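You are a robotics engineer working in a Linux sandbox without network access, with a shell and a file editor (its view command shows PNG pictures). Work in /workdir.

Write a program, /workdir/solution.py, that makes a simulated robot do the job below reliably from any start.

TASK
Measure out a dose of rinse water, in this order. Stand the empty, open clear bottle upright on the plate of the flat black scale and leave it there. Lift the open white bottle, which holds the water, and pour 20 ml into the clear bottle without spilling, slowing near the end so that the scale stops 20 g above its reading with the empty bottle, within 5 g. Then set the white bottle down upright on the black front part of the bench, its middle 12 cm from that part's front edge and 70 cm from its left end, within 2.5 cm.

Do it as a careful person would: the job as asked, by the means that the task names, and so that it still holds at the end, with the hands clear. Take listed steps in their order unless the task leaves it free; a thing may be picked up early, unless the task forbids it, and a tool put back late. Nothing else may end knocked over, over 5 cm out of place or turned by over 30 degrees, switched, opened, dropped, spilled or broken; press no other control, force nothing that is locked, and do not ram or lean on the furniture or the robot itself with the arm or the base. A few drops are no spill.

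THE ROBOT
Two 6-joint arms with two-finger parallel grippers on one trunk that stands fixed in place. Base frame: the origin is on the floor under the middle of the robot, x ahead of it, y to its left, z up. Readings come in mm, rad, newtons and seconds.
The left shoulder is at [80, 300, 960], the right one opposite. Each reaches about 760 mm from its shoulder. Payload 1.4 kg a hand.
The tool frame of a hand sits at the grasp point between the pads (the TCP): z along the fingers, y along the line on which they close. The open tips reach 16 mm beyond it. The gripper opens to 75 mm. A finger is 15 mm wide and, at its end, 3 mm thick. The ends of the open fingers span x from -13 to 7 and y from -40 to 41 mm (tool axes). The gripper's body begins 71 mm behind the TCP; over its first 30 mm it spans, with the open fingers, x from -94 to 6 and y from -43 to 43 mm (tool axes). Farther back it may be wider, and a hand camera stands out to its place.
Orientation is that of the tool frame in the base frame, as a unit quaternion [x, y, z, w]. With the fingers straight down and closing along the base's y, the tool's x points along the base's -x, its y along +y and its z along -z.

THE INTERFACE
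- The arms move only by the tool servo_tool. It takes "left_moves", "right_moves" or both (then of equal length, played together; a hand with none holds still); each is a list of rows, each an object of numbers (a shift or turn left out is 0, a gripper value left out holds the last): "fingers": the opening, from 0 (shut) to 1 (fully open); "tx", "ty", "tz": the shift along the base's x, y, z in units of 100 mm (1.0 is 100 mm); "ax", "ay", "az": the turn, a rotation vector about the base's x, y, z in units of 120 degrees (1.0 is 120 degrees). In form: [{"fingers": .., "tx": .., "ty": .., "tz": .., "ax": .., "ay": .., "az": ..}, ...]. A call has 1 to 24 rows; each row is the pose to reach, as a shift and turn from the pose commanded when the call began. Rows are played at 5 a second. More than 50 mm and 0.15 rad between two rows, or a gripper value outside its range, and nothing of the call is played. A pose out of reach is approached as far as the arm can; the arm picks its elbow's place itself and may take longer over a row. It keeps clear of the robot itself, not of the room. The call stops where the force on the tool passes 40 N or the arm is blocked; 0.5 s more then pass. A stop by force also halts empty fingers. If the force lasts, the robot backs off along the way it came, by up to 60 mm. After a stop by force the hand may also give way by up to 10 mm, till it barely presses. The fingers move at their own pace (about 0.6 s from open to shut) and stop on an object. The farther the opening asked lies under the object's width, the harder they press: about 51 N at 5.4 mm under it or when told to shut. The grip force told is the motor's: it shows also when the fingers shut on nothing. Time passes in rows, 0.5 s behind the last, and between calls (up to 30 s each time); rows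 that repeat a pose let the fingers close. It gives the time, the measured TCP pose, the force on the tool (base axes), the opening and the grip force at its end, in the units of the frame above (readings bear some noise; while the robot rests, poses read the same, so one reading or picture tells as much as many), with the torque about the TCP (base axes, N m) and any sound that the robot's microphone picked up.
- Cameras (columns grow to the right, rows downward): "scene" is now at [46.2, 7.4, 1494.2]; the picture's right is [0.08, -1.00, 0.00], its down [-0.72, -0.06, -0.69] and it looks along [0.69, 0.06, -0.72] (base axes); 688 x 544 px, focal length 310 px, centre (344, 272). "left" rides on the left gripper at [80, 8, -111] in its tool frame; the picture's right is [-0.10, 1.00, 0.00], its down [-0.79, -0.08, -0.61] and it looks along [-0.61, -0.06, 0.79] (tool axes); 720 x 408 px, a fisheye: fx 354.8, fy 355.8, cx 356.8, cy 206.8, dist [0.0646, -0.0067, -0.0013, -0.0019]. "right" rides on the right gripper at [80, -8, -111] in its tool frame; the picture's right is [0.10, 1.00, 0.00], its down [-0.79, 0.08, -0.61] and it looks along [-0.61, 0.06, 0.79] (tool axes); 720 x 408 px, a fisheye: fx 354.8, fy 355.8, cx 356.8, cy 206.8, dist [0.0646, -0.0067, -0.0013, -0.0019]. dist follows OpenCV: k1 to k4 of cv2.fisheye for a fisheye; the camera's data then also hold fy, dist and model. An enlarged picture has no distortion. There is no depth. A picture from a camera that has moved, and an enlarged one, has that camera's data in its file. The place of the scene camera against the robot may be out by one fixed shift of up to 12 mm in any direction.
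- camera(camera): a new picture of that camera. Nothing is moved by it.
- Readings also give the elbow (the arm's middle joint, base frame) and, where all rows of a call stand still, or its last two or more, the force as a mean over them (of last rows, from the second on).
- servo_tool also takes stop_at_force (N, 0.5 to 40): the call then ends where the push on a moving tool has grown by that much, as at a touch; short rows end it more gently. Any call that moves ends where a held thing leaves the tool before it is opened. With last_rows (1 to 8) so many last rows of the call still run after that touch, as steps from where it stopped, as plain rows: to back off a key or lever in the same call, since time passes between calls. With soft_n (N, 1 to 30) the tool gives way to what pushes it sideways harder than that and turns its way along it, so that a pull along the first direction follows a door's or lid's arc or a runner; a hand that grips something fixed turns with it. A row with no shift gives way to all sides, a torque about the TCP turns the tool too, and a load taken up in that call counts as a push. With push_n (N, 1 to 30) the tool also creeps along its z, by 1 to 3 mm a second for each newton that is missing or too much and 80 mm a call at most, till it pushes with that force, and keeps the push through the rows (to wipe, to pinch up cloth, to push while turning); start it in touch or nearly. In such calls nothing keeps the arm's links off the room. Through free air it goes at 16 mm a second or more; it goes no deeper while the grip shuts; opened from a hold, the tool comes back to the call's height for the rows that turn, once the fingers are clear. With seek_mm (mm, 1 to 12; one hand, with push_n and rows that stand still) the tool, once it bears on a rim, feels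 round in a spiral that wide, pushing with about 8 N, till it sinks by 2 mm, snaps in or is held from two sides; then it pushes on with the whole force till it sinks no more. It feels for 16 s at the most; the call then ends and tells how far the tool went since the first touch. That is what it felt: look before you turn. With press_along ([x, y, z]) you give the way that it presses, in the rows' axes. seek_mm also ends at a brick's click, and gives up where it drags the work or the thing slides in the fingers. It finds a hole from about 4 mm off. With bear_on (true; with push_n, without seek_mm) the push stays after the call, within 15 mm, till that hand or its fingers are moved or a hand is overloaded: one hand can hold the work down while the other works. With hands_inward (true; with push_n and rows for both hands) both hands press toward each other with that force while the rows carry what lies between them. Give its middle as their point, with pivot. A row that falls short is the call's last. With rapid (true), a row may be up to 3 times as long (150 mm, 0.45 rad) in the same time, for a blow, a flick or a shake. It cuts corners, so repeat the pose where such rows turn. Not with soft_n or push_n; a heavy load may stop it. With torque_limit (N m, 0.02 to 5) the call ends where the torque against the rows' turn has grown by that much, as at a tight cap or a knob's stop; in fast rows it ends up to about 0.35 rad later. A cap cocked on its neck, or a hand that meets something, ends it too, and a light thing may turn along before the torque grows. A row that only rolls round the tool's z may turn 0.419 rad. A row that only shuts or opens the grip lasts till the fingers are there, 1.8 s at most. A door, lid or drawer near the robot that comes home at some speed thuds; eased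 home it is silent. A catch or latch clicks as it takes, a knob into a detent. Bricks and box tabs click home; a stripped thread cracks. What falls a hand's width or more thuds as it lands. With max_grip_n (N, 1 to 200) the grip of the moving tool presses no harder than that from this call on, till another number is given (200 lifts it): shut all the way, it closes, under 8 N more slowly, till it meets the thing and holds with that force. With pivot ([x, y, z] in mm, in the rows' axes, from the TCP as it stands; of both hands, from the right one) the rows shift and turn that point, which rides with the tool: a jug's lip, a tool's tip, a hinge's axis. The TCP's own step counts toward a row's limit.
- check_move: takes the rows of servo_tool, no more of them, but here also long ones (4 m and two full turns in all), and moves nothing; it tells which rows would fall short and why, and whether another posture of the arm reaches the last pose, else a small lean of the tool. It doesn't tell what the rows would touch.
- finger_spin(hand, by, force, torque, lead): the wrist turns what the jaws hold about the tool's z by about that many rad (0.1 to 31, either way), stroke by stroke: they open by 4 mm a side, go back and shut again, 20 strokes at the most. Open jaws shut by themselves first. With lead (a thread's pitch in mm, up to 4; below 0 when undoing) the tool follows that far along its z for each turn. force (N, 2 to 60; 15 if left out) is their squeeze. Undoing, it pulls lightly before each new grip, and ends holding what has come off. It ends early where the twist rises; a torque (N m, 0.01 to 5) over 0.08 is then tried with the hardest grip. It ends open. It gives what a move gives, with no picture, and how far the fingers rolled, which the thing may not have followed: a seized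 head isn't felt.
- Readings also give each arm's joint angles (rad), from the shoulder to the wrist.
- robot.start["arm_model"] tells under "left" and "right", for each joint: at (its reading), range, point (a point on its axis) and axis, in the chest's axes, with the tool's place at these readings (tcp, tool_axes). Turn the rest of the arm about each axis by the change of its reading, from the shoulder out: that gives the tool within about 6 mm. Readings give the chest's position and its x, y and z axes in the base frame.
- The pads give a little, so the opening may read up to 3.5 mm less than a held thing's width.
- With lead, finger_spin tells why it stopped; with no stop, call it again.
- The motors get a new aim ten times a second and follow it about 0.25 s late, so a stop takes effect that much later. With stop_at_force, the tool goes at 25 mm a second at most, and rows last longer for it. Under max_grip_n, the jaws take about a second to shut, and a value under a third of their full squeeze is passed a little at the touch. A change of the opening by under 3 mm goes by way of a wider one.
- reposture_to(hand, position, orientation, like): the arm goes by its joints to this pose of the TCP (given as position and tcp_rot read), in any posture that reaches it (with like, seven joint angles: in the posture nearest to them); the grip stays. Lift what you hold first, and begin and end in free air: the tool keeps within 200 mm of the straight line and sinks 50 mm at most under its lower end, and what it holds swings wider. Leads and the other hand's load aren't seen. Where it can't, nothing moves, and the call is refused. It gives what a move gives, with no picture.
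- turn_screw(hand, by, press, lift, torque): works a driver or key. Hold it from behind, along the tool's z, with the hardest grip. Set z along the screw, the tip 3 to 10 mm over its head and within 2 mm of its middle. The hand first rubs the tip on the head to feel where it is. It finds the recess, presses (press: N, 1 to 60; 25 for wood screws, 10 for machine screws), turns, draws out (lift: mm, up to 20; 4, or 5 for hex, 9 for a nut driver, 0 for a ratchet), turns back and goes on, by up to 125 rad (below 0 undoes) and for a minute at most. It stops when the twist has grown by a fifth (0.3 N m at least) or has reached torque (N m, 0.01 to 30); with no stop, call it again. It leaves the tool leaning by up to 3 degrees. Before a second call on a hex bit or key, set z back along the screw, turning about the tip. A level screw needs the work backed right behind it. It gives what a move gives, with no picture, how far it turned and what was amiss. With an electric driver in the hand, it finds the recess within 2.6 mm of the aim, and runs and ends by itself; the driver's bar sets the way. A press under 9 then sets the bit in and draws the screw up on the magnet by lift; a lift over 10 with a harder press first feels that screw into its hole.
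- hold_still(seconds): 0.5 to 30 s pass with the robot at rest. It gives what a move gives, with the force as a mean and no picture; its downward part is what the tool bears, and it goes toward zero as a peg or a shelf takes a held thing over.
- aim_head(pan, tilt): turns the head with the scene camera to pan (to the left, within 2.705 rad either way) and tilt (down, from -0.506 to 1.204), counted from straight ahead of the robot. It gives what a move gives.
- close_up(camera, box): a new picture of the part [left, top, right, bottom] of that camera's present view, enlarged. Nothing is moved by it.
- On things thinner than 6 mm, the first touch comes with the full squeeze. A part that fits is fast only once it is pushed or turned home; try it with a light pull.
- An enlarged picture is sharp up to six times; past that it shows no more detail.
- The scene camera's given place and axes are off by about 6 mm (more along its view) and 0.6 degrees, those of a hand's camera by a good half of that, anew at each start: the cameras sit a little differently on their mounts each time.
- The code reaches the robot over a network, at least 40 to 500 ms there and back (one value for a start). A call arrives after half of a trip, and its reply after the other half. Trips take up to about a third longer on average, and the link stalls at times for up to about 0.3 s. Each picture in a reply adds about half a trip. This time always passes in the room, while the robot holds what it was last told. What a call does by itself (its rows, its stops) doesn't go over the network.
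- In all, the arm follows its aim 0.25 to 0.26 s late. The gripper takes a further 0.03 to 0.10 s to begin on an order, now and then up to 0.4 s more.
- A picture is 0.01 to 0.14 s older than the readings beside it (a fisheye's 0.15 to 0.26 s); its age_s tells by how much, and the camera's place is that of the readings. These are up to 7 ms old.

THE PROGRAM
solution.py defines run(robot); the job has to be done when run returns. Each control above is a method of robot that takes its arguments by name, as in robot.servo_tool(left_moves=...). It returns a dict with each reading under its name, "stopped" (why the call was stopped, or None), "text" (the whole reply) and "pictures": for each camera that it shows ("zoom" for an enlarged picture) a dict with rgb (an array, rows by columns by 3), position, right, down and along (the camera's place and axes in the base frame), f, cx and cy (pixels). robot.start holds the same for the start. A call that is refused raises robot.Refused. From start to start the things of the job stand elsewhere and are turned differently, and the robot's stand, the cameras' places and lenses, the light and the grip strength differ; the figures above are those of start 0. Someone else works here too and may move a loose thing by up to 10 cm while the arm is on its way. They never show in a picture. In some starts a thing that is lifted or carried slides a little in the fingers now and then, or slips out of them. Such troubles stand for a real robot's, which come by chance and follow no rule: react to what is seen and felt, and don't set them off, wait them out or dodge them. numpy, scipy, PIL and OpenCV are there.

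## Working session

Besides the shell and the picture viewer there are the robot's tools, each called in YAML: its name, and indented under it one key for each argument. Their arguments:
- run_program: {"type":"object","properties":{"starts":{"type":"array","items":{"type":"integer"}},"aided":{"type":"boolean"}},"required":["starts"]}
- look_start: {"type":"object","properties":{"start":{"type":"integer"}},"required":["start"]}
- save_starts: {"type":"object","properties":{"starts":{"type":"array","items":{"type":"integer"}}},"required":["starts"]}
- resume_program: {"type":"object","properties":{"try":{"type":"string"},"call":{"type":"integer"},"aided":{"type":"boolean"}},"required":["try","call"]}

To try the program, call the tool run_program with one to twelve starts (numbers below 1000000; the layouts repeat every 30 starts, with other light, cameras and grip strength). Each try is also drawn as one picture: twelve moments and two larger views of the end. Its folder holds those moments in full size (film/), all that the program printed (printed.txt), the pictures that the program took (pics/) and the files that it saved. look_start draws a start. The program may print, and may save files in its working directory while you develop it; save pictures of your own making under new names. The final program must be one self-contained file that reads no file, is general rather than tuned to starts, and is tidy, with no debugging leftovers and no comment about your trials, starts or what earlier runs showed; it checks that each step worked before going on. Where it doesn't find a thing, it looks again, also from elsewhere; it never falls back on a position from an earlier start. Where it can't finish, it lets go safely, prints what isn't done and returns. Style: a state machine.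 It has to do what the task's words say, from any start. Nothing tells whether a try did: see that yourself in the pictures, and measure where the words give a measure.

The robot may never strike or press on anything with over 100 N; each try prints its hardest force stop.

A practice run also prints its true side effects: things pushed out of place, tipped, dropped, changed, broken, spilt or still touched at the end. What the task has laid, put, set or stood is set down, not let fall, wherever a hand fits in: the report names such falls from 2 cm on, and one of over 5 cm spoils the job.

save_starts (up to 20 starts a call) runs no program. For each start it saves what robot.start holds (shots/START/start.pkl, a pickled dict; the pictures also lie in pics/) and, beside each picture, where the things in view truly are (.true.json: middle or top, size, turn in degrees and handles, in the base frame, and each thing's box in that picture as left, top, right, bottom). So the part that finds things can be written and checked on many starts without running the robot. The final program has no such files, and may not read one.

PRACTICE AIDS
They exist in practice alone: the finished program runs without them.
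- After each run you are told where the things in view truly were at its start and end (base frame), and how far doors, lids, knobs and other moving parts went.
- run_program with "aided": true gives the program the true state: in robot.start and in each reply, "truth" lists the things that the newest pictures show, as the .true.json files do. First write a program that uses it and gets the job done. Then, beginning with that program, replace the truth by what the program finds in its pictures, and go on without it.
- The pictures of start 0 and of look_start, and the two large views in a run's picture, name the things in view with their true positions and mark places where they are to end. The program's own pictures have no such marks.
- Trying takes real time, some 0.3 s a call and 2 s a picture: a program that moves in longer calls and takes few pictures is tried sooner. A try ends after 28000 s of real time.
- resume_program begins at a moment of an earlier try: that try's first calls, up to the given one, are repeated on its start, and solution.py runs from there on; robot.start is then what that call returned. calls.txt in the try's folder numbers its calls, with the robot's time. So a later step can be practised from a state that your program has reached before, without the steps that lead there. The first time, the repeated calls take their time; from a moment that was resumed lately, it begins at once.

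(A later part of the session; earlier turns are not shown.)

```bash
cd /workdir && cat src/b1_scale.py src/b2_fit.py src/b3_see.py
```

```text
# ---------------------------------------------------------------- the scale

def top_view(picture, image, middle, half, step, z, yaw=0.0):
    """The level z seen from above, far side up, and the place of each of its pixels."""
    ahead, aside = np.mgrid[half[0]:-half[0]:-step, half[1]:-half[1]:-step]
    places = [*middle[:2], z] + ahead[..., None] * heading(yaw) + aside[..., None] * heading(yaw + 90)
    return sample(image, picture.project(places)), places


def find_displays(picture, middle, half, step):
    """The middles and turns of bright oblongs on a darker ground that may be the scale's display, the likeliest first."""
    grey = picture.grey()
    view, places = top_view(picture, grey, middle, half, step, PLATE_Z)
    view[~picture.contains(picture.project(places))] = 0
    window, speck = (np.ones((int(size / step) | 1,) * 2, np.uint8) for size in (40, 3))
    bright, dark = cv2.dilate(cv2.erode(view, speck), window), cv2.erode(view, window)
    contours = []
    for level in (0.5, 0.75):
        lit = ((view > dark + level * (bright - dark)) & (bright > dark + 50)).astype(np.uint8)
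        contours += cv2.findContours(cv2.morphologyEx(lit, cv2.MORPH_OPEN, speck), cv2.RETR_LIST, cv2.CHAIN_APPROX_NONE)[0]
    found = []
    for contour in contours:
        rim = places[contour[:, 0, 1], contour[:, 0, 0], :2].astype(np.float32)
        centre, size, angle = cv2.minAreaRect(rim)
        misfit = np.abs(np.sort(size) + step - DISPLAY_SIZE).max()
        filled = cv2.contourArea(cv2.convexHull(rim)) > 0.8 * size[0] * size[1]
        if misfit < 7 and filled:
            yaw = (angle + (90 if size[0] < size[1] else 180)) % 180 - 90
            patch = top_view(picture, grey, centre, (20, 42), 1.0, PLATE_Z, yaw)[0]
            frame = np.concatenate([patch[0], patch[-1], patch[:, 0], patch[:, -1]])
            if np.percentile(frame, 75) < 0.7 * np.median(patch[10:-10, 14:-14]):
                found.append((misfit, yaw, *centre))
    return [(np.array([x, y, PLATE_Z]), yaw) for _, yaw, x, y in sorted(found)]


def oval(y, wide, high):
    a = np.linspace(0, 2 * np.pi, 25)
    square = (np.abs(np.cos(a)) ** 2.4 + np.abs(np.sin(a)) ** 2.4) ** (1 / 2.4)
    return np.column_stack([wide * np.cos(a) / square, y + high * np.sin(a) / square])


SIX = [(3.4, -4.7), (2.3, -6.1), (0.3, -6.5), (-2.4, -5.2), (-3.6, -2), (-3.6, 2), (-2.6, 5.3), (0.2, 6.5),
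       (2.9, 5.3), (3.8, 2.5), (2.9, -0.2), (0.4, -1.2), (-3.3, 0.6)]
FIGURES = [  # the strokes of 0 to 9, in mm from a figure's middle
    [oval(0, 3.8, 6.5)],
    [[(-3.2, -3.6), (0.8, -6.3), (0.8, 6.3)], [(-3.2, 6.4), (4.2, 6.4)]],
    [[(-3.6, -3.9), (-2.6, -5.6), (0, -6.4), (2.7, -5.6), (3.6, -3.2), (2.6, -0.8), (-2.4, 3.6), (-3.9, 6.3), (4, 6.3)]],
    [[(-3.6, -4.1), (-2.5, -5.7), (0, -6.4), (2.6, -5.6), (3.5, -3.4), (2.5, -1.2), (-0.6, -0.3), (2.8, 0.6),
      (3.9, 3), (2.8, 5.5), (0, 6.4), (-2.8, 5.6), (-3.9, 3.8)]],
    [[(2.3, 6.4), (2.3, -6.3), (1.4, -6.3), (-4.5, 3.2), (4.6, 3.2)]],
    [[(3.4, -6.3), (-2.9, -6.3), (-3.3, -0.4), (0.3, -1.6), (3, -0.4), (4, 2.4), (3, 5.3), (0, 6.4), (-2.6, 5.7), (-3.8, 4.1)]],
    [SIX],
    [[(-3.9, -6.3), (3.9, -6.3), (0.4, -0.3), (-1.2, 6.4)]],
    [oval(-3.4, 3.5, 3.1), oval(3.1, 3.9, 3.4)],
    [-np.array(SIX)],
]


def read_display(picture, centre, yaw):
    """The grams that the display shows, or None where they cannot be made out."""
    step, pitch = 0.25, 12.1
    view = top_view(picture, picture.grey(), centre, np.array(DISPLAY_SIZE) / 2, step, PLATE_Z, yaw)[0]
    paper = float(np.percentile(view, 80))
    view = cv2.GaussianBlur(cv2.copyMakeBorder(view[3:, 3:-3], 11, 0, 23, 3, cv2.BORDER_CONSTANT, value=paper), None, 1.5)
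    likeness = []
    for strokes in FIGURES:
        figure = np.full((67, 47), 255, np.uint8)
        lines = [np.round((np.array(s) / step + (23, 33)) * 16).astype(np.int32) for s in strokes]
        cv2.polylines(figure, lines, False, 0, 10, cv2.LINE_AA, 4)
        figure = cv2.GaussianBlur(figure.astype(np.float32), None, 2.0)
        likeness.append(cv2.matchTemplate(view, figure, cv2.TM_CCOEFF_NORMED)[8:23].max(axis=0))
    likeness = np.array(likeness)
    for count in (3, 2, 1):
        middles = DISPLAY_SIZE[1] / 2 - 3.7 - pitch * count / 2 + pitch * np.arange(count)
        cells = np.array([likeness[:, max(0, c - 5):c + 6].max(axis=1) for c in (middles / step - 3).astype(int)])
        if cells.max(axis=1).min() > 0.7:
            return int("".join(map(str, cells.argmax(axis=1))))
    return None


# ---------------------------------------------------------------- fitting outlines
#
# An outline is an array of marks. Each mark is a point on an edge and the direction across
# that edge toward its brighter side. A freedom is a way in which the outline may lie off its
# expected place: a shift and a turn about the camera, each as large as is usual.

def edge_image(picture, blur):
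    """The sharp part of the brightness slope, measured against the slopes nearby; nought where nothing is seen."""
    seen = picture.seen
    smooth = cv2.GaussianBlur(picture.rgb[..., 1] * seen, None, blur) / (cv2.GaussianBlur(seen, None, blur) + 1e-4)
    slope = np.dstack([cv2.Sobel(smooth, -1, 1, 0), cv2.Sobel(smooth, -1, 0, 1)]) * (seen * blur / 8)[..., None]
    power, broad = (slope ** 2).sum(axis=2), cv2.GaussianBlur(slope, None, 2.5 * blur + 2)
    sharp = np.clip(1 - (slope * broad).sum(axis=2) / (power + 1e-3), 0, 1)
    edges = slope * (1.3 * sharp * seen / np.sqrt(cv2.GaussianBlur(power, None, 1.5 * blur) + 4.0))[..., None]
    return np.pad(edges[1:-1, 1:-1], ((1, 1), (1, 1), (0, 0)))


def fit_outline(picture, outline, freedoms, coarse, fine, reversed_worth=-1.0):
    """The turn and shift that lay an outline best on the picture's edges, and how well (about 0 to 1).

    outline(eye) gives the marks as seen from eye. Many guesses are bred side by side while the
    picture's blur goes down from coarse to fine, both in mm at the outline. reversed_worth is how
    much an edge counts whose darker side is the one that should be brighter."""
    random = np.random.default_rng(0)
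    freedoms, eye = np.array(freedoms), picture.origin
    size = len(freedoms)

    def motions(guesses):
        twists = guesses @ freedoms
        rotations = turn(twists[:, 3:])
        return rotations, eye + np.einsum("nij,nj->ni", rotations, twists[:, :3] - eye)

    def pixels(guesses, points):
        rotations, shifts = motions(guesses)
        return picture.project(points @ rotations.transpose(0, 2, 1) + shifts[:, None])

    def agreement(guesses):
        slopes = np.einsum("nmk,mk->nm", sample(edges, pixels(guesses, points)), across)
        return np.maximum(np.where(slopes < 0, -reversed_worth * slopes, slopes), -0.3)

    def best_of(broods):
        flat = broods.reshape(-1, size)
        merits = (agreement(flat).mean(axis=1) - 0.008 * (flat ** 2).sum(axis=1)).reshape(broods.shape[:2])
        return broods[np.arange(len(broods)), merits.argmax(axis=1)][np.argsort(-merits.max(axis=1))]

    guesses = np.zeros((1, size))
    for stage, blur in enumerate(np.geomspace(coarse, fine, 5)):
        (rotation,), (shift,) = motions(guesses[:1])
        marks = outline(rotation.T @ (eye - shift))[::3 if stage == 0 else 1]
        points, at = marks[:, 0], pixels(guesses[:1], marks[:, 0])[0]
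        across = unit(pixels(guesses[:1], points + 0.1 * marks[:, 1])[0] - at)
        blur = max(0.8, blur * picture.pixels_per_mm(points @ rotation.T + shift))
        edges = edge_image(picture, blur)
        effect = ((pixels(guesses[0] + 0.01 * np.eye(size), points) - at) * across).sum(axis=2) / (0.01 * blur)
        stride = np.linalg.cholesky(np.linalg.inv(effect @ effect.T / len(points) + np.eye(size))).T
        if stage == 0:
            guesses = best_of(random.uniform(-2.2, 2.2, (60, int(np.clip(2 / np.linalg.det(stride), 10, 400)), size)))
        alike = np.linalg.norm((guesses[:, None] - guesses) @ np.linalg.inv(stride), axis=2) < 1.0
        guesses = guesses[~np.triu(alike, 1).any(axis=0)][:(60, 24, 10, 4, 2)[stage]]
        for scatter in (0.8, 0.5, 0.3) if stage < 4 else np.geomspace(0.6, 0.05, 8):
            steps = random.normal(0, scatter, (len(guesses), size * (4 + 3 * stage), size)) @ stride
            steps[:, 0] = 0
            guesses = best_of(guesses[:, None] + steps)
    (rotation,), (shift,) = motions(guesses[:1])
    at = pixels(guesses[:1], points)[0]
    in_view = (picture.contains(at) * sample(picture.seen, at)).sum()
    return rotation, shift, float(agreement(guesses[:1]).sum() / max(in_view, 0.3 * len(points)))


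def slide(shift):
    return np.concatenate([shift, np.zeros(3)])


def swing(picture, axis, degrees, pivot):
    rotation = axis * np.radians(degrees)
    return np.concatenate([np.cross(rotation, picture.origin - pivot), rotation])


def line_marks(start, end, brighter, count):
    points = np.linspace(start, end, 2 * count + 1)[1::2]
    return np.stack([points, np.broadcast_to(brighter, points.shape)], axis=1)


def around(radius, height, angle):
    return np.column_stack(np.broadcast_arrays(radius * np.cos(angle), radius * np.sin(angle), height))


class Shape:
    """A round thing: its profile as (radius, height) and its bright rings as (inner, outer, height).

    A fit whose quality passes `sure` is beyond what other things reach by chance. `reversed_worth` is
    for views from the side, where a shaded thing may be darker than what lies behind it."""

    def __init__(self, profile, rings, sure, spacing=3.0, reversed_worth=-1.0):
        self.profile, self.rings = np.array(profile, float), rings
        self.sure, self.spacing, self.reversed_worth = sure, spacing, reversed_worth
        self.height, self.radius = self.profile[-1, 1], self.profile[:, 0].max()

    def outline(self, foot, up, eye):
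        """The marks of the thing's edges, seen from eye."""
        level = (eye - foot) @ up
        toward = eye - foot - level * up
        distance = np.linalg.norm(toward)

        def spread(low, high, length):
            return np.linspace(low, high, 2 * int(round(length / self.spacing)) + 1)[1::2]

        def grazing(radius, height, lean):
            return np.arccos(np.clip((radius + np.tan(lean) * (height - level)) / distance, -1, 1))

        def arc(radius, height, angle, brighter):
            points = around(radius, height, angle)
            across = unit(np.cross(points - (distance, 0, level), around(1, 0, angle + np.pi / 2)))
            return np.stack([points, across * np.sign((across * brighter).sum(axis=1, keepdims=True))], axis=1)

        steps = np.diff(self.profile, axis=0)
        leans = [-1.57, *np.arctan2(-steps[:, 0], steps[:, 1]), 1.57]
        marks = []
        for corner, step, lean in zip(self.profile, steps, leans[1:]):
            radius, height = spread(corner, corner + step, np.linalg.norm(step)).T
            angle = grazing(radius, height, lean)
            side = np.stack([around(radius, height, angle), -around(np.cos(lean), np.sin(lean), angle)], axis=1)
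            marks.append(side[np.abs(np.cos(angle)) < 0.95])
        for (radius, height), below, above in zip(self.profile, leans, leans[1:]):
            first, last = grazing(radius, height, below), grazing(radius, height, max(above, below))
            angle, lean = spread(first, last, radius * abs(last - first)), (below + above) / 2
            marks.append(arc(radius, height, angle, -around(np.cos(lean), np.sin(lean), angle)))
        for inner, outer, height in self.rings:
            for radius, sign in ((inner, 1), (outer, -1)):
                angle = spread(0, np.pi, 0.6 * np.pi * radius)
                marks.append(arc(radius, height, angle, around(sign, 0, angle)))
        marks = np.concatenate(marks)
        marks = np.concatenate([marks, marks * [1, -1, 1]]) @ [toward / distance, np.cross(up, toward / distance), up]
        marks[:, 0] += foot
        return marks

    def fit(self, picture, foot, up, freedoms, *options):
        """The foot and the axis that fit the picture best, and how well."""
        rotation, shift, quality = fit_outline(picture, lambda eye: self.outline(foot, up, eye), freedoms, *options)
        return rotation @ foot + shift, rotation @ up, quality


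# ---------------------------------------------------------------- seeing the things

CLEAR_BOTTLE = Shape([(30.2, 0.4), (33.2, 4.7), (33.2, 138.8), (31.5, 147.6), (25.5, 155.4), (12.3, 162.3), (12.3, 179.8)],
                     [(19.4, 24, 2.5), (29.1, 32.7, 4.8)], sure=0.53)
WHITE_BOTTLE = Shape([(31.5, 0), (34.3, 3), (34.3, 104), (28.1, 121.6), (12.5, 133.8), (12.5, 150)],
                     [], sure=0.66, reversed_worth=0.3)
WHITE_MOUTH = Shape([(0, 0)], [(11.2, 12.4, 0)], sure=0.6, spacing=0.7)

# An open finger's outline as the hand's camera sees it, and the gripper's body, in tool axes.
FINGER = np.array([(-36, 37.5, -28.8), (-7.6, 37.5, 13), (6, 37.5, 16), (6, 41, 16), (6, 45, -6), (6, 62, -48), (6, 62, -59)])
GRIPPER_BODY = np.array([(6, -62, -59), (6, 62, -59), (6, 62, -110), (6, -62, -110)])


def across_floor(picture, foot, near_far, sideways):
    """The freedoms of a round thing on a level: toward the camera, and round it."""
    reach = (foot - picture.origin) * [1, 1, 0]
    return [slide(near_far * unit(reach)), swing(picture, UP, np.degrees(sideways / np.linalg.norm(reach)), picture.origin)]


def leaning(picture, degrees, pivot):
    return [swing(picture, axis, degrees, pivot) for axis in np.eye(3)[:2]]


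def find_goal(picture):
    """The goal on the black front part of the bench, measured from its front edge and left end, or None."""
    middle, left, ahead = np.array([400.0, 0.0, BENCH_Z]), heading(90), heading(0)
    corner, other = middle + BENCH_LENGTH / 2 * left, middle - BENCH_LENGTH / 2 * left
    far_corner, far_other = corner + BLACK_DEPTHS[0] * ahead, other + BLACK_DEPTHS[1] * ahead
    marks = np.concatenate([line_marks(corner, other, -ahead, 90),
                            line_marks(corner, far_corner, left, 45),
                            line_marks(other, far_other, -left, 45),
                            line_marks(far_corner, far_corner - 400 * left, ahead, 30),
                            line_marks(far_other, far_other + 500 * left, ahead, 30)])
    freedoms = [slide(70 * ahead), slide(90 * left), slide(8 * UP), swing(picture, UP, 3, middle),
                *leaning(picture, 1.0, picture.origin)]
    rotation, shift, quality = fit_outline(picture, lambda eye: marks, freedoms, 12, 2)
    goal = rotation @ (corner + GOAL_FROM_FRONT * ahead - GOAL_FROM_LEFT * left) + shift
    return picture.on_level(picture.project(goal), BENCH_Z) if quality > 0.7 else None


def find_fingers(picture, place, axes):
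    """How far the open fingers appear off their place in a picture of their camera; nought where they do not show."""
    marks = []
    for side in (1, -1):
        corners = place + FINGER * [1, side, 1] @ axes.T
        for start, end in zip(corners, corners[1:]):
            outward = side * unit(np.cross(end - start, start - picture.origin))
            marks.append(line_marks(start, end, outward, int(np.linalg.norm(end - start) / 2.2)))
    _, shift, quality = fit_outline(picture, lambda eye: np.concatenate(marks), [slide(4 * a) for a in axes.T], 2, 0.3)
    return shift if quality > 0.45 else np.zeros(3)


def hide_gripper(picture, place, axes):
    finger = np.vstack([FINGER, (-52, 37.5, -52)])
    for part in (finger, finger * [1, -1, 1], GRIPPER_BODY):
        picture.hide(place + part @ axes.T, 1.0)
```

run_program:
  starts: [25,8,19,15,28,6]
  aided: true

```text
start 25: the program ran to its end; ended at 366 s after 250 calls; force stops 0; side effects: none; picture: runs/021_start25/film.png
truly, at the start (base frame, mm): clear spray bottle middle [643.0, 280.0, 850.0], turned -105.0 degrees; parcel scale pan top [669.0, 70.0, 778.0], turned -90.0 degrees; alcohol refill bottle middle [666.0, -103.0, 835.0], turned 45.0 degrees; repair bench top [890.0, -40.0, 760.0], turned -90.0 degrees; red refill cap middle [650.0, -250.0, 768.0], turned -90.0 degrees; parcel scale tare button middle [565.0, 15.0, 779.0], slid to -0.0 (shut 0.0, open 2.0); parcel scale middle [651.0, 70.0, 769.0], turned -90.0 degrees; red socket switch middle [800.0, 303.0, 798.0], turned to -12.0 degrees (shut -12.0, open 12.0); spray button middle [726.0, 528.0, 776.0], slid to -0.0 (shut 0.0, open 5.0); white spray head middle [827.0, 559.0, 776.0], turned -73.0 degrees
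truly, at the end (base frame, mm): clear spray bottle middle [642.0, 49.0, 868.0], turned -137.0 degrees; parcel scale pan top [669.0, 70.0, 778.0], turned -90.0 degrees; alcohol refill bottle middle [566.0, -131.0, 835.0], turned 46.0 degrees; repair bench top [890.0, -40.0, 760.0], turned -90.0 degrees
truly, parts that move: parcel scale tare button slides from 0 (shut) to 2 (open) mm: -0 at the start, -0 to -0 on the way, -0 at the end; red socket switch turns from -12 (shut) to 12 (open) degrees: -12 at the start, -12 to -12 on the way, -12 at the end; spray button slides from 0 (shut) to 5 (open) mm: -0 at the start, -0 to -0 on the way, -0 at the end
  0   0   0 -10] dq [ 0  0  0  0  0 -7]
 281.4 #191   glance [0.58, 0.91] err [0.  0.  0.1] tilt 79.4 read 79.4 true 78 lip [-0.2  3.3  9.8]
 281.4 #192   grams 48 tilt 79.4 read 79.4 true 78 lip [-0.2  3.3  9.8]
 286.1 #194   grams 49 tilt 79.4 read 79.4 true 78 lip [-0.2  3.3  9.8]
 287.8 #195   creep 79.73 read 79.73 lip [ 0.8 -0.9  7.4] astray 0.9 daim [ 0  0  0  0  0 -7] dq [ 0  1  0  0  0 -7]
 287.8 #196   glance [0.6, 0.91] err [-0.  -0.1  0. ] tilt 79.7 read 79.7 true 78 lip [-0.8  3.9  9.8]
 287.8 #197   grams 51 tilt 79.7 read 79.7 true 78 lip [-0.8  3.9  9.8]
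 291.9 #199   grams 52 tilt 79.7 read 79.7 true 78 lip [-0.8  3.8  9.8]
 293.6 #200   creep 80.01 read 80.06 lip [ 0.2 -1.3  7.4] astray 1.2 daim [ 0  0  0  0  0 -6] dq [-1  0  0  0  0 -7]
 293.6 #201   glance [0.58, 0.91] err [0.1 0.2 0.1] tilt 80.0 read 80.1 true 79 lip [-0.8  3.7  8.5]
 293.6 #202   grams 54 tilt 80.0 read 80.1 true 79 lip [-0.8  3.7  8.5]
 297.7 #204   grams 55 tilt 80.0 read 80.1 true 79 lip [-0.8  3.7  8.5]
 299.5 #205   creep 80.22 read 80.30 lip [ 0.3 -1.2  7.3] astray 1.1 daim [ 0  0  0  0  0 -5] dq [ 0  0  0  1  0 -5]
 299.5 #206   glance [0.55, 0.91] err [-0.  -0.  -0.1] tilt 80.2 read 80.3 true 79 lip [-0.8  3.6  9.5]
 299.5 #207   grams 57 tilt 80.2 read 80.3 true 79 lip [-0.8  3.6  9.5]
 303.3 #209   grams 58 tilt 80.2 read 80.4 true 79 lip [-0.8  3.5  9.5]
 305.0 #210   creep 75.22 read 75.27 lip [ 1.5 -0.2  9.9] astray 1.4 daim [  0   0   0   1   0 113] dq [  1  -1   0   3  -2 103]
 305.0 #210 WEIGH [1292 s]
 306.3 #212   grams 58 tilt 75.2 read 75.2 true 74 lip [-0.2  4.8 11.1]
 308.1 #214   grams 58 tilt 75.2 read 75.2 true 74 lip [-0.2  4.8 11.1]
 309.9 #216   grams 58 tilt 75.2 read 75.2 true 74 lip [-0.2  4.8 11.1]
 312.3 #217   creep 68.00 read 67.98 lip [-5.2  4.3 21.4] astray 1.2 daim [  0   0   0 -36  44 173] dq [  0   1  -1 -34  40 166]
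 319.0 #219 PLACE_WHITE [1362 s]
 332.4 #229   lags [ 3.2 -0.5  0.5  1.6  1.8  1.7  6.   9.9 -0.7] landed at 7.2
 332.4 #230   before opening [ 563. -132.  759.] 3
 336.9 #232   set white bottle offset [ 5.1 -8.6 10.4]
 336.9 #232 SURVEY [1400 s]
 355.1 #242   grams 58 
 355.1 #243   look_for clear bottle 35 [1.05] [ 0.1 13.5  0. ]
 355.1 #244   look_for white bottle 85 [1.07] [-0.9 11.8  0. ]
 355.1 #244   goal err [-1.  15.9  0. ] display [563.5  83.5 778. ] 0.0
 361.2 #246   grams 58 
 363.1 #248   grams 58 
 364.9 #250   grams 58 
Poured 20 g; the white bottle stands 8 mm from its goal.
 364.9 #250 END [1437 s]

start 8: the program ran to its end; ended at 317 s after 245 calls; force stops 0; side effects: none; picture: runs/021_start8/film.png
truly, at the start (base frame, mm): clear spray bottle middle [642.0, 315.0, 850.0], turned -47.0 degrees; parcel scale pan top [669.0, 70.0, 778.0], turned -90.0 degrees; alcohol refill bottle middle [696.0, -93.0, 835.0], turned 92.0 degrees; repair bench top [890.0, -40.0, 760.0], turned -90.0 degrees; red refill cap middle [650.0, -250.0, 768.0], turned -90.0 degrees; parcel scale tare button middle [565.0, 15.0, 779.0], slid to -0.0 (shut 0.0, open 2.0); parcel scale middle [651.0, 70.0, 769.0], turned -90.0 degrees; red socket switch middle [800.0, 303.0, 798.0], turned to -12.0 degrees (shut -12.0, open 12.0)
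truly, at the end (base frame, mm): clear spray bottle middle [645.0, 41.0, 868.0], turned -84.0 degrees; parcel scale pan top [669.0, 70.0, 778.0], turned -90.0 degrees; alcohol refill bottle middle [562.0, -138.0, 835.0], turned 93.0 degrees; repair bench top [890.0, -40.0, 760.0], turned -90.0 degrees
truly, parts that move: parcel scale tare button slides from 0 (shut) to 2 (open) mm: -0 at the start, -0 to -0 on the way, -0 at the end; red socket switch turns from -12 (shut) to 12 (open) degrees: -12 at the start, -12 to -12 on the way, -12 at the end; spray button slides from 0 (shut) to 5 (open) mm: -0 at the start, -0 to -0 on the way, -0 at the end
185   creep 79.47 read 79.53 lip [0.8 2.9 8. ] astray 2.6 daim [ 0  0  0  0  0 -8] dq [ 1  0 -1 -2  1 -7]
 242.8 #186   glance [0.65, 0.84] err [-0.1 -0.5  0.1] tilt 79.5 read 79.5 true 79 lip [1.1 1.3 9.5]
 242.8 #187   grams 48 tilt 79.5 read 79.5 true 79 lip [1.1 1.3 9.5]
 246.5 #189   grams 49 tilt 79.5 read 79.5 true 79 lip [1.1 1.3 9.5]
 247.8 #190   creep 79.88 read 79.96 lip [0.6 3.1 8.7] astray 2.6 daim [ 0  0  0  0  0 -7] dq [ 0  2  0 -7  0 -7]
 247.8 #191   glance [0.64, 0.85] err [-0.1 -0.2  0.1] tilt 79.9 read 80.0 true 79 lip [ 0.5  1.8 10.5]
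 247.8 #192   grams 52 tilt 79.9 read 80.0 true 79 lip [ 0.5  1.8 10.5]
 251.5 #194   grams 53 tilt 79.9 read 80.0 true 79 lip [ 0.5  1.8 10.5]
 252.8 #195   creep 80.19 read 80.10 lip [0.5 2.9 8.6] astray 2.4 daim [ 0  0  0  0  0 -5] dq [ 0  0 -1  1  0 -3]
 252.8 #196   glance [0.65, 0.87] err [-0.  -0.  -0.1] tilt 80.2 read 80.1 true 79 lip [ 0.5  1.7 10.5]
 252.8 #197   grams 56 tilt 80.2 read 80.1 true 79 lip [ 0.5  1.7 10.5]
 257.1 #199   grams 56 tilt 80.2 read 80.1 true 79 lip [ 0.5  1.7 10.5]
 258.4 #200   creep 80.27 read 80.30 lip [-0.5  2.7  8.5] astray 2.3 daim [ 0  0  0  0  0 -3] dq [-2  0 -1  1  0 -4]
 258.4 #201   glance [0.64, 0.87] err [0.1 0.5 0.2] tilt 80.3 read 80.3 true 80 lip [0.5 1.7 9.2]
 258.4 #202   grams 58 tilt 80.3 read 80.3 true 80 lip [0.5 1.7 9.2]
 262.5 #203   creep 75.27 read 75.51 lip [ 0.4  3.6 10.4] astray 2.5 daim [  0   0   0  15   0 106] dq [-1 -1  1  6 -3 91]
 262.5 #203 WEIGH [1136 s]
 263.7 #205   grams 58 tilt 75.3 read 75.4 true 75 lip [ 1.9  1.5 10.8]
 265.1 #207   grams 58 tilt 75.3 read 75.4 true 75 lip [ 1.9  1.5 10.8]
 266.5 #209   grams 58 tilt 75.3 read 75.4 true 75 lip [ 1.9  1.5 10.8]
 268.4 #210   creep 68.00 read 67.74 lip [-6.   7.7 21.7] astray 2.7 daim [  0   0   0 -40  49 170] dq [ -2   0   0 -33  40 167]
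 274.7 #212 PLACE_WHITE [1179 s]
 288.5 #224   lags [ 0.5 -0.   2.5  0.7  0.9  2.8  0.3  1.7  5.8  9.9 -0.6] landed at -0.7
 288.5 #225   before opening [ 562. -138.  760.] 0
 292.5 #227   set white bottle offset [-15.1   7.3   4.4]
 292.5 #227 SURVEY [1205 s]
 309.8 #237   grams 58 
 309.8 #238   look_for clear bottle 35 [0.87] [18.1 -4.3  0. ]
 309.8 #239   look_for white bottle 85 [0.98] [17.6 -7.5  0. ]
 309.8 #239   goal err [18.1 -7.4  0. ] display [580.6  65.5 778. ] 0.6227556467056274
 313.8 #241   grams 58 
 315.2 #243   grams 58 
 316.6 #245   grams 58 
Poured 20 g; the white bottle stands 2 mm from its goal.
 316.6 #245 END [1238 s]

start 19: the program ran to its end; ended at 343 s after 224 calls; force stops 0; side effects: none; picture: runs/021_start19/film.png
truly, at the start (base frame, mm): clear spray bottle middle [585.0, 202.0, 850.0], turned -121.0 degrees; parcel scale pan top [618.0, 54.0, 778.0], turned -90.0 degrees; alcohol refill bottle middle [624.0, -107.0, 835.0], turned -53.0 degrees; repair bench top [890.0, -90.0, 760.0], turned -90.0 degrees; red refill cap middle [650.0, -300.0, 768.0], turned -90.0 degrees; parcel scale tare button middle [514.0, -1.0, 779.0], slid to -0.0 (shut 0.0, open 2.0); parcel scale middle [600.0, 54.0, 769.0], turned -90.0 degrees; spray button middle [726.0, 478.0, 776.0], slid to -0.0 (shut 0.0, open 5.0); red socket switch middle [800.0, 253.0, 798.0], turned to -12.0 degrees (shut -12.0, open 12.0); white spray head middle [827.0, 509.0, 776.0], turned -73.0 degrees; steel screw tray middle [775.0, 104.0, 766.0], turned -86.0 degrees
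truly, at the end (base frame, mm): clear spray bottle middle [591.0, 30.0, 868.0], turned -145.0 degrees; parcel scale pan top [618.0, 54.0, 778.0], turned -90.0 degrees; alcohol refill bottle middle [561.0, -186.0, 835.0], turned -62.0 degrees; repair bench top [890.0, -90.0, 760.0], turned -90.0 degrees
truly, parts that move: parcel scale tare button slides from 0 (shut) to 2 (open) mm: -0 at the start, -0 to -0 on the way, -0 at the end; spray button slides from 0 (shut) to 5 (open) mm: -0 at the start, -0 to -0 on the way, -0 at the end; red socket switch turns from -12 (shut) to 12 (open) degrees: -12 at the start, -12 to -12 on the way, -12 at the end
.2 0.9 7.5] astray 0.9 daim [ 0  0  0  0  0 -8] dq [ 1  0  0  0  0 -5]
 257.0 #165   glance [0.6, 0.9] err [-0.1 -0.3 -0.6] tilt 79.6 read 79.5 true 78 lip [-0.1  3.6  8.8]
 257.0 #166   grams 43 tilt 79.6 read 79.5 true 78 lip [-0.1  3.6  8.8]
 261.0 #168   grams 44 tilt 79.6 read 79.6 true 78 lip [-0.1  3.6  8.8]
 262.9 #169   creep 79.98 read 80.01 lip [-0.1  1.2  8.1] astray 0.9 daim [  0   0   0 -14   0  -8] dq [ 0  0  0 -9  0 -6]
 262.9 #170   glance [0.59, 0.92] err [ 0.   0.1 -0.1] tilt 80.0 read 80.0 true 79 lip [0.2 4.6 9.5]
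 262.9 #171   grams 48 tilt 80.0 read 80.0 true 79 lip [-0.6  4.   8.5]
 267.4 #173   grams 49 tilt 80.0 read 80.0 true 79 lip [-0.6  4.   8.5]
 269.1 #174   creep 80.35 read 80.53 lip [0.1 1.5 7.8] astray 1.4 daim [ 0  0  0  0  0 -7] dq [ 1  0  0 -4  2 -9]
 269.1 #175   glance [0.6, 0.91] err [-0.  -0.2  0.2] tilt 80.3 read 80.5 true 79 lip [0.2 4.4 9.5]
 269.1 #176   grams 53 tilt 80.3 read 80.5 true 79 lip [0.2 4.4 9.5]
 273.6 #178   grams 55 tilt 80.3 read 80.5 true 79 lip [0.2 4.4 9.5]
 275.4 #179   creep 80.68 read 80.52 lip [0.  1.5 7.9] astray 1.2 daim [ 0  0  0  0  0 -3] dq [ 0  0 -1  1  0  0]
 275.4 #180   glance [0.56, 0.92] err [ 0.  -0.   0.2] tilt 80.7 read 80.5 true 79 lip [0.2 4.4 9.5]
 275.4 #181   grams 57 tilt 80.7 read 80.5 true 79 lip [0.2 4.4 9.5]
 279.9 #183   grams 58 tilt 80.7 read 80.5 true 79 lip [0.2 4.4 9.5]
 281.7 #184   creep 75.68 read 75.94 lip [0.6 2.  8.8] astray 1.4 daim [  0   0   0  20   0 107] dq [ 0  1 -1 10  0 91]
 281.7 #184 WEIGH [1095 s]
 283.0 #186   grams 58 tilt 75.7 read 75.9 true 75 lip [0.2 5.3 9.8]
 284.9 #188   grams 58 tilt 75.7 read 75.9 true 75 lip [0.2 5.3 9.8]
 286.9 #190   grams 58 tilt 75.7 read 75.9 true 75 lip [0.2 5.3 9.8]
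 289.3 #191   creep 68.00 read 67.50 lip [-6.   7.5 20.8] astray 1.3 daim [  0   0   0 -46  40 185] dq [ -2   0   0 -35  31 186]
 296.0 #193 PLACE_WHITE [1138 s]
 309.5 #203   lags [ 1.5 -1.1 -1.5 -1.8 -1.7 -0.9 -2.1  3.4 -2.1] landed at -0.7
 309.5 #204   before opening [ 560. -186.  760.] 0
 314.1 #206   set white bottle offset [-14.8   4.    8.1]
 314.1 #206 SURVEY [1165 s]
 332.4 #216   grams 58 
 332.4 #217   look_for clear bottle 35 [1.02] [15.1  2.3  0. ]
 332.4 #218   look_for white bottle 85 [1.04] [14.6 -1.7  0. ]
 332.4 #218   goal err [15.2  1.2  0. ] display [527.   56.2 778. ] 0.0
 338.7 #220   grams 58 
 340.5 #222   grams 58 
 342.4 #224   grams 58 
Poured 20 g; the white bottle stands 1 mm from its goal.
 342.4 #224 END [1203 s]

start 15: the program ran to its end; ended at 359 s after 295 calls; force stops 0; side effects: none; picture: runs/021_start15/film.png
truly, at the start (base frame, mm): clear spray bottle middle [592.0, 173.0, 850.0], turned -135.0 degrees; parcel scale pan top [608.0, 20.0, 778.0], turned -90.0 degrees; alcohol refill bottle middle [650.0, -178.0, 835.0], turned 32.0 degrees; repair bench top [840.0, -90.0, 760.0], turned -90.0 degrees; red refill cap middle [600.0, -300.0, 768.0], turned -90.0 degrees; parcel scale tare button middle [504.0, -35.0, 779.0], slid to -0.0 (shut 0.0, open 2.0); spray button middle [676.0, 478.0, 776.0], slid to -0.0 (shut 0.0, open 5.0); parcel scale middle [590.0, 20.0, 769.0], turned -90.0 degrees; red socket switch middle [750.0, 253.0, 798.0], turned to -12.0 degrees (shut -12.0, open 12.0); white spray head middle [777.0, 509.0, 776.0], turned -73.0 degrees; white phone frame middle [777.0, -369.0, 764.0], turned -63.0 degrees
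truly, at the end (base frame, mm): clear spray bottle middle [577.0, -5.0, 868.0], turned -156.0 degrees; parcel scale pan top [608.0, 20.0, 778.0], turned -90.0 degrees; alcohol refill bottle middle [511.0, -186.0, 835.0], turned 34.0 degrees; repair bench top [840.0, -90.0, 760.0], turned -90.0 degrees
truly, parts that move: parcel scale tare button slides from 0 (shut) to 2 (open) mm: -0 at the start, -0 to -0 on the way, -0 at the end; spray button slides from 0 (shut) to 5 (open) mm: -0 at the start, -0 to -0 on the way, -0 at the end; red socket switch turns from -12 (shut) to 12 (open) degrees: -12 at the start, -12 to -12 on the way, -12 at the end
d 79.0 true 78 lip [-0.1  2.5  8.8]
 289.3 #237   creep 79.34 read 79.33 lip [1.6 1.8 6.8] astray 2.2 daim [ 0  0  0  0  0 -7] dq [ 2  0  0  0  0 -7]
 289.3 #238   glance [0.66, 0.93] err [-0.1 -0.3 -0.5] tilt 79.3 read 79.3 true 79 lip [0.8 2.7 7.5]
 289.3 #239   grams 44 tilt 79.3 read 79.3 true 79 lip [0.8 2.7 7.5]
 292.8 #241   grams 45 tilt 79.3 read 79.3 true 79 lip [0.8 2.7 7.5]
 294.1 #242   creep 79.64 read 79.83 lip [0.3 2.2 7.7] astray 2.2 daim [  0   0   0 -20   0  -6] dq [ 0  0  0 -8  0 -9]
 294.1 #243   glance [0.65, 0.89] err [0.1 0.4 0.1] tilt 79.6 read 79.8 true 79 lip [0.1 3.1 9.5]
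 294.1 #244   grams 51 tilt 79.6 read 79.8 true 79 lip [0.1 3.1 9.5]
 297.4 #246   grams 53 tilt 79.6 read 79.8 true 79 lip [0.1 3.1 9.5]
 298.8 #247   creep 80.00 read 79.84 lip [0.5 2.7 8. ] astray 2.5 daim [ 0  0  0  0  0 -6] dq [0 0 0 0 0 0]
 298.8 #248   glance [0.61, 0.9] err [-0.   0.  -0.1] tilt 80.0 read 79.8 true 79 lip [0.1 3.1 9.5]
 298.8 #249   grams 56 tilt 80.0 read 79.8 true 79 lip [0.1 3.1 9.5]
 302.2 #251   grams 57 tilt 80.0 read 79.8 true 79 lip [0.1 3.1 9.5]
 303.5 #252   creep 79.99 read 80.07 lip [1.1 2.7 7.6] astray 2.7 daim [ 0  0  0  0  0 -3] dq [ 1  0  0  0 -1 -5]
 303.5 #253   glance [0.62, 0.9] err [-0.  -0.   0.1] tilt 80.0 read 80.1 true 79 lip [0.9 3.4 9.5]
 303.5 #254   grams 59 tilt 80.0 read 80.1 true 79 lip [0.9 3.4 9.5]
 306.6 #255   creep 74.99 read 75.22 lip [ 0.8  4.4 11.7] astray 2.5 daim [  0   0   0   1   0 110] dq [-1  0  0 -5  0 98]
 306.6 #255 WEIGH [1503 s]
 307.8 #257   grams 59 tilt 75.0 read 75.2 true 75 lip [ 1.2  5.6 12.8]
 309.2 #259   grams 59 tilt 75.0 read 75.2 true 75 lip [ 1.2  5.6 12.8]
 310.6 #261   grams 59 tilt 75.0 read 75.2 true 75 lip [ 1.2  5.6 12.8]
 312.5 #262   creep 68.00 read 67.85 lip [-5.4  8.4 20.7] astray 2.7 daim [  0   0   0 -27  41 167] dq [  0  -1   1 -25  38 167]
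 317.9 #263 PLACE_WHITE [1539 s]
 330.8 #274   lags [-0.3 -0.7 -0.3  0.9 -0.8 -1.7 -1.3  3.   7.3 -0.9] landed at 0.4
 330.8 #275   before opening [ 511. -186.  760.] 0
 334.5 #277   set white bottle offset [-11.   -0.    6.1]
 334.5 #277 SURVEY [1564 s]
 351.3 #287   grams 59 
 351.3 #288   look_for clear bottle 35 [1.05] [15.2  4.1  0. ]
 351.3 #289   look_for white bottle 85 [1.16] [11.3  0.8  0. ]
 351.3 #289   goal err [11.6  4.6  0. ] display [516.5  25.5 778. ] 0.0
 355.6 #291   grams 59 
 357.0 #293   grams 59 
 358.4 #295   grams 59 
Poured 21 g; the white bottle stands 1 mm from its goal.
 358.4 #295 END [1598 s]

start 28: the program ran to its end; ended at 418 s after 350 calls; force stops 0; side effects: none; picture: runs/021_start28/film.png
truly, at the start (base frame, mm): clear spray bottle middle [557.0, 248.0, 850.0], turned 79.0 degrees; parcel scale pan top [603.0, 20.0, 778.0], turned -90.0 degrees; alcohol refill bottle middle [609.0, -177.0, 835.0], turned -99.0 degrees; repair bench top [840.0, -90.0, 760.0], turned -90.0 degrees; red refill cap middle [600.0, -300.0, 768.0], turned -90.0 degrees; parcel scale tare button middle [499.0, -35.0, 779.0], slid to -0.0 (shut 0.0, open 2.0); spray button middle [676.0, 478.0, 776.0], slid to -0.0 (shut 0.0, open 5.0); parcel scale middle [585.0, 20.0, 769.0], turned -90.0 degrees; red socket switch middle [750.0, 253.0, 798.0], turned to -12.0 degrees (shut -12.0, open 12.0); white spray head middle [777.0, 509.0, 776.0], turned -73.0 degrees; white phone frame middle [777.0, -369.0, 764.0], turned -63.0 degrees; steel screw tray middle [760.0, 70.0, 766.0], turned -86.0 degrees
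truly, at the end (base frame, mm): clear spray bottle middle [573.0, -11.0, 868.0], turned 50.0 degrees; parcel scale pan top [603.0, 20.0, 778.0], turned -90.0 degrees; alcohol refill bottle middle [510.0, -184.0, 835.0], turned -100.0 degrees; repair bench top [840.0, -90.0, 760.0], turned -90.0 degrees
truly, parts that move: parcel scale tare button slides from 0 (shut) to 2 (open) mm: -0 at the start, -0 to -0 on the way, -0 at the end; spray button slides from 0 (shut) to 5 (open) mm: -0 at the start, -0 to -0 on the way, -0 at the end; red socket switch turns from -12 (shut) to 12 (open) degrees: -12 at the start, -12 to -12 on the way, -12 at the end
80.2 true 78 lip [3.2 6.  8.8]
 352.2 #293   creep 80.58 read 80.37 lip [1.4 2.4 7. ] astray 2.8 daim [ 0  0  0  0  0 -8] dq [ 0  0  0  0  0 -3]
 352.2 #294   glance [0.64, 0.87] err [-0.  -0.1 -0. ] tilt 80.6 read 80.4 true 78 lip [2.6 6.7 8.8]
 352.2 #295   grams 45 tilt 80.6 read 80.4 true 78 lip [3.4 7.3 8.8]
 355.5 #297   grams 44 tilt 80.6 read 80.5 true 78 lip [3.4 7.2 8.8]
 356.8 #298   creep 80.82 read 80.95 lip [1.9 2.2 7.4] astray 2.4 daim [ 0  0  0  0  0 -9] dq [ 1 -1  1 -3  0 -9]
 356.8 #299   glance [0.63, 0.89] err [-0.1  0.  -0.7] tilt 80.8 read 80.9 true 79 lip [3.5 6.8 8.5]
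 356.8 #300   grams 49 tilt 80.8 read 80.9 true 79 lip [3.5 6.8 8.5]
 360.6 #302   grams 50 tilt 80.8 read 81.1 true 79 lip [3.5 6.7 8.5]
 362.0 #303   creep 81.41 read 81.61 lip [1.6 2.2 6.5] astray 2.8 daim [ 0  0  0  0  0 -9] dq [ -1  -1  -1   2  -3 -13]
 362.0 #304   glance [0.62, 0.88] err [0.1 0.3 0.2] tilt 81.4 read 81.6 true 80 lip [4.3 6.8 7.2]
 362.0 #305   grams 54 tilt 81.4 read 81.6 true 80 lip [4.3 6.8 7.2]
 365.4 #307   grams 56 tilt 81.4 read 81.6 true 80 lip [4.3 6.8 7.2]
 366.5 #308   creep 81.77 read 81.62 lip [1.9 2.6 6.6] astray 3.1 daim [ 0  0  0  0  0 -6] dq [0 0 0 0 0 0]
 366.5 #309   glance [0.62, 0.86] err [-0.  -0.1  0.2] tilt 81.8 read 81.6 true 80 lip [4.3 6.7 7.2]
 366.5 #310   grams 58 tilt 81.8 read 81.6 true 80 lip [4.3 6.7 7.2]
 369.8 #311   creep 76.77 read 77.08 lip [ 0.3  4.4 10.1] astray 3.0 daim [  0   0   0   1  22 117] dq [-1  0  0 -5 10 99]
 369.8 #311 WEIGH [1756 s]
 370.9 #313   grams 57 tilt 76.8 read 77.1 true 75 lip [ 2.9  8.8 11.8]
 372.1 #315   grams 57 tilt 76.8 read 77.1 true 75 lip [ 2.9  8.8 11.8]
 373.4 #317   grams 57 tilt 76.8 read 77.1 true 75 lip [ 2.9  8.8 11.8]
 375.4 #318   creep 68.00 read 67.62 lip [-5.5 10.7 21.6] astray 3.8 daim [  0   0   0 -38  40 212] dq [  1   1  -1 -30  40 215]
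 381.6 #320 PLACE_WHITE [1793 s]
 391.4 #329   lags [ 0.9 -0.5  0.9 -2.7 -0.2  2.4  6.3 -0.4] landed at 7.9
 391.4 #330   before opening [ 510. -185.  760.] 0
 395.1 #332   set white bottle offset [ 7.1 10.1 18.6]
 395.1 #332 SURVEY [1811 s]
 411.2 #342   grams 57 
 411.2 #343   look_for clear bottle 35 [1.06] [-4.  -1.3  0. ]
 411.2 #344   look_for white bottle 85 [1.16] [-8.1 -5.7  0. ]
 411.2 #344   goal err [-7.7 -1.3  0. ] display [491.9  19.5 778. ] -0.5562515258789062
 415.3 #346   grams 57 
 416.5 #348   grams 57 
 417.8 #350   grams 57 
Poured 19 g; the white bottle stands 2 mm from its goal.
 417.8 #350 END [1842 s]

start 6: the program ran to its end; ended at 269 s after 182 calls; force stops 0; side effects: none; picture: runs/021_start6/film.png
truly, at the start (base frame, mm): clear spray bottle middle [483.0, 173.0, 850.0], turned 159.0 degrees; parcel scale pan top [518.0, 3.0, 778.0], turned -90.0 degrees; alcohol refill bottle middle [519.0, -199.0, 835.0], turned -32.0 degrees; repair bench top [790.0, -140.0, 760.0], turned -90.0 degrees; red refill cap middle [550.0, -350.0, 768.0], turned -90.0 degrees; parcel scale tare button middle [414.0, -52.0, 779.0], slid to -0.0 (shut 0.0, open 2.0); spray button middle [626.0, 428.0, 776.0], slid to -0.0 (shut 0.0, open 5.0); white spray head middle [727.0, 459.0, 776.0], turned -73.0 degrees; red socket switch middle [700.0, 203.0, 798.0], turned to -12.0 degrees (shut -12.0, open 12.0); parcel scale middle [500.0, 3.0, 769.0], turned -90.0 degrees; white phone frame middle [727.0, -419.0, 764.0], turned -63.0 degrees; steel screw tray middle [675.0, 53.0, 766.0], turned -86.0 degrees; large phone battery middle [782.0, -229.0, 783.0], turned -93.0 degrees; white tablet middle [789.0, -224.0, 773.0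], turned -95.0 degrees; opened smartphone middle [793.0, -231.0, 782.0], turned -93.0 degrees; black tablet middle [802.0, -234.0, 764.0], turned -93.0 degrees
truly, at the end (base frame, mm): clear spray bottle middle [490.0, -29.0, 868.0], turned 141.0 degrees; parcel scale pan top [518.0, 3.0, 778.0], turned -90.0 degrees; alcohol refill bottle middle [464.0, -240.0, 835.0], turned -38.0 degrees; repair bench top [790.0, -140.0, 760.0], turned -90.0 degrees
truly, parts that move: parcel scale tare button slides from 0 (shut) to 2 (open) mm: -0 at the start, -0 to -0 on the way, -0 at the end; spray button slides from 0 (shut) to 5 (open) mm: -0 at the start, -0 to -0 on the way, -0 at the end; red socket switch turns from -12 (shut) to 12 (open) degrees: -12 at the start, -12 to -12 on the way, -12 at the end
ad 78.50 lip [ 0.4 -2.1  7. ] astray 1.8 daim [  0   0   0   0   0 -10] dq [ -1   1  -1   0  -1 -12]
 186.7 #124   glance [0.64, 0.96] err [0.1 0.3 0.3] tilt 78.3 read 78.5 true 79 lip [ 1.2 -3.3  8.5]
 186.7 #125   grams 46 tilt 78.3 read 78.5 true 79 lip [ 1.2 -3.3  8.5]
 190.7 #127   grams 47 tilt 78.3 read 78.5 true 79 lip [ 1.2 -3.3  8.5]
 192.6 #128   creep 78.86 read 78.97 lip [ 1.  -2.   7.3] astray 1.9 daim [  0   0   0   0   0 -10] dq [  0   0   0   0  -2 -11]
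 192.6 #129   glance [0.64, 0.91] err [-0.  -0.1  0.1] tilt 78.9 read 79.0 true 79 lip [ 2.  -3.2  8.5]
 192.6 #130   grams 51 tilt 78.9 read 79.0 true 79 lip [ 2.  -3.2  8.5]
 196.7 #132   grams 53 tilt 78.9 read 79.0 true 79 lip [ 2.  -3.3  9.5]
 198.5 #133   creep 79.17 read 78.98 lip [ 0.9 -2.   7.8] astray 2.2 daim [ 0  0  0  0  0 -6] dq [0 0 0 0 0 0]
 198.5 #134   glance [0.64, 0.92] err [0.  0.  0.1] tilt 79.2 read 79.0 true 79 lip [ 2.  -3.3  9.5]
 198.5 #135   grams 56 tilt 79.2 read 79.0 true 79 lip [ 2.  -3.3  9.5]
 202.8 #137   grams 57 tilt 79.2 read 79.0 true 79 lip [ 2.  -3.3  9.5]
 204.6 #138   creep 79.19 read 79.39 lip [ 1.3 -1.9  8.1] astray 2.3 daim [ 0  0  0  0  0 -4] dq [ 2  0  0  0  2 -6]
 204.6 #139   glance [0.63, 0.93] err [-0.1 -0.2 -0.1] tilt 79.2 read 79.4 true 79 lip [ 2.  -3.5  9.5]
 204.6 #140   grams 60 tilt 79.2 read 79.4 true 79 lip [ 2.  -3.5 10.5]
 209.0 #141   creep 74.19 read 74.53 lip [ 1.5 -0.7 11.2] astray 2.7 daim [  0   0   0   1   0 115] dq [  0  -1   0  -2   0 100]
 209.0 #141 WEIGH [842 s]
 210.3 #143   grams 61 tilt 74.2 read 74.5 true 75 lip [ 1.9 -2.3 11.8]
 212.2 #145   grams 61 tilt 74.2 read 74.5 true 75 lip [ 1.9 -2.4 11.8]
 214.0 #147   grams 61 tilt 74.2 read 74.5 true 75 lip [ 1.9 -2.4 11.8]
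 216.3 #148   creep 68.00 read 67.43 lip [-5.2  3.5 20.3] astray 2.6 daim [  0   0   0 -28  47 162] dq [  1   0   0 -22  42 168]
 223.0 #150 PLACE_WHITE [889 s]
 237.5 #161   lags [-0.3 -0.5 -0.3 -0.1 -0.5 -1.7 -1.1  3.3  7.4 -1.2] landed at 0.2
 237.5 #162   before opening [ 464. -240.  760.] 0
 241.8 #164   set white bottle offset [-13.7   5.1   2.7]
 241.8 #164 SURVEY [917 s]
 259.1 #174   grams 61 
 259.1 #175   look_for clear bottle 35 [1.04] [18.3 -1.7  0. ]
 259.1 #176   look_for white bottle 85 [1.17] [17.  -8.6 -0. ]
 259.1 #176   goal err [17.4 -6.   0. ] display [428.5   1.7 778. ] 0.0
 264.9 #178   grams 61 
 266.7 #180   grams 61 
 268.6 #182   grams 61 
Poured 23 g; the white bottle stands 4 mm from its goal.
 268.6 #182 END [955 s]
```

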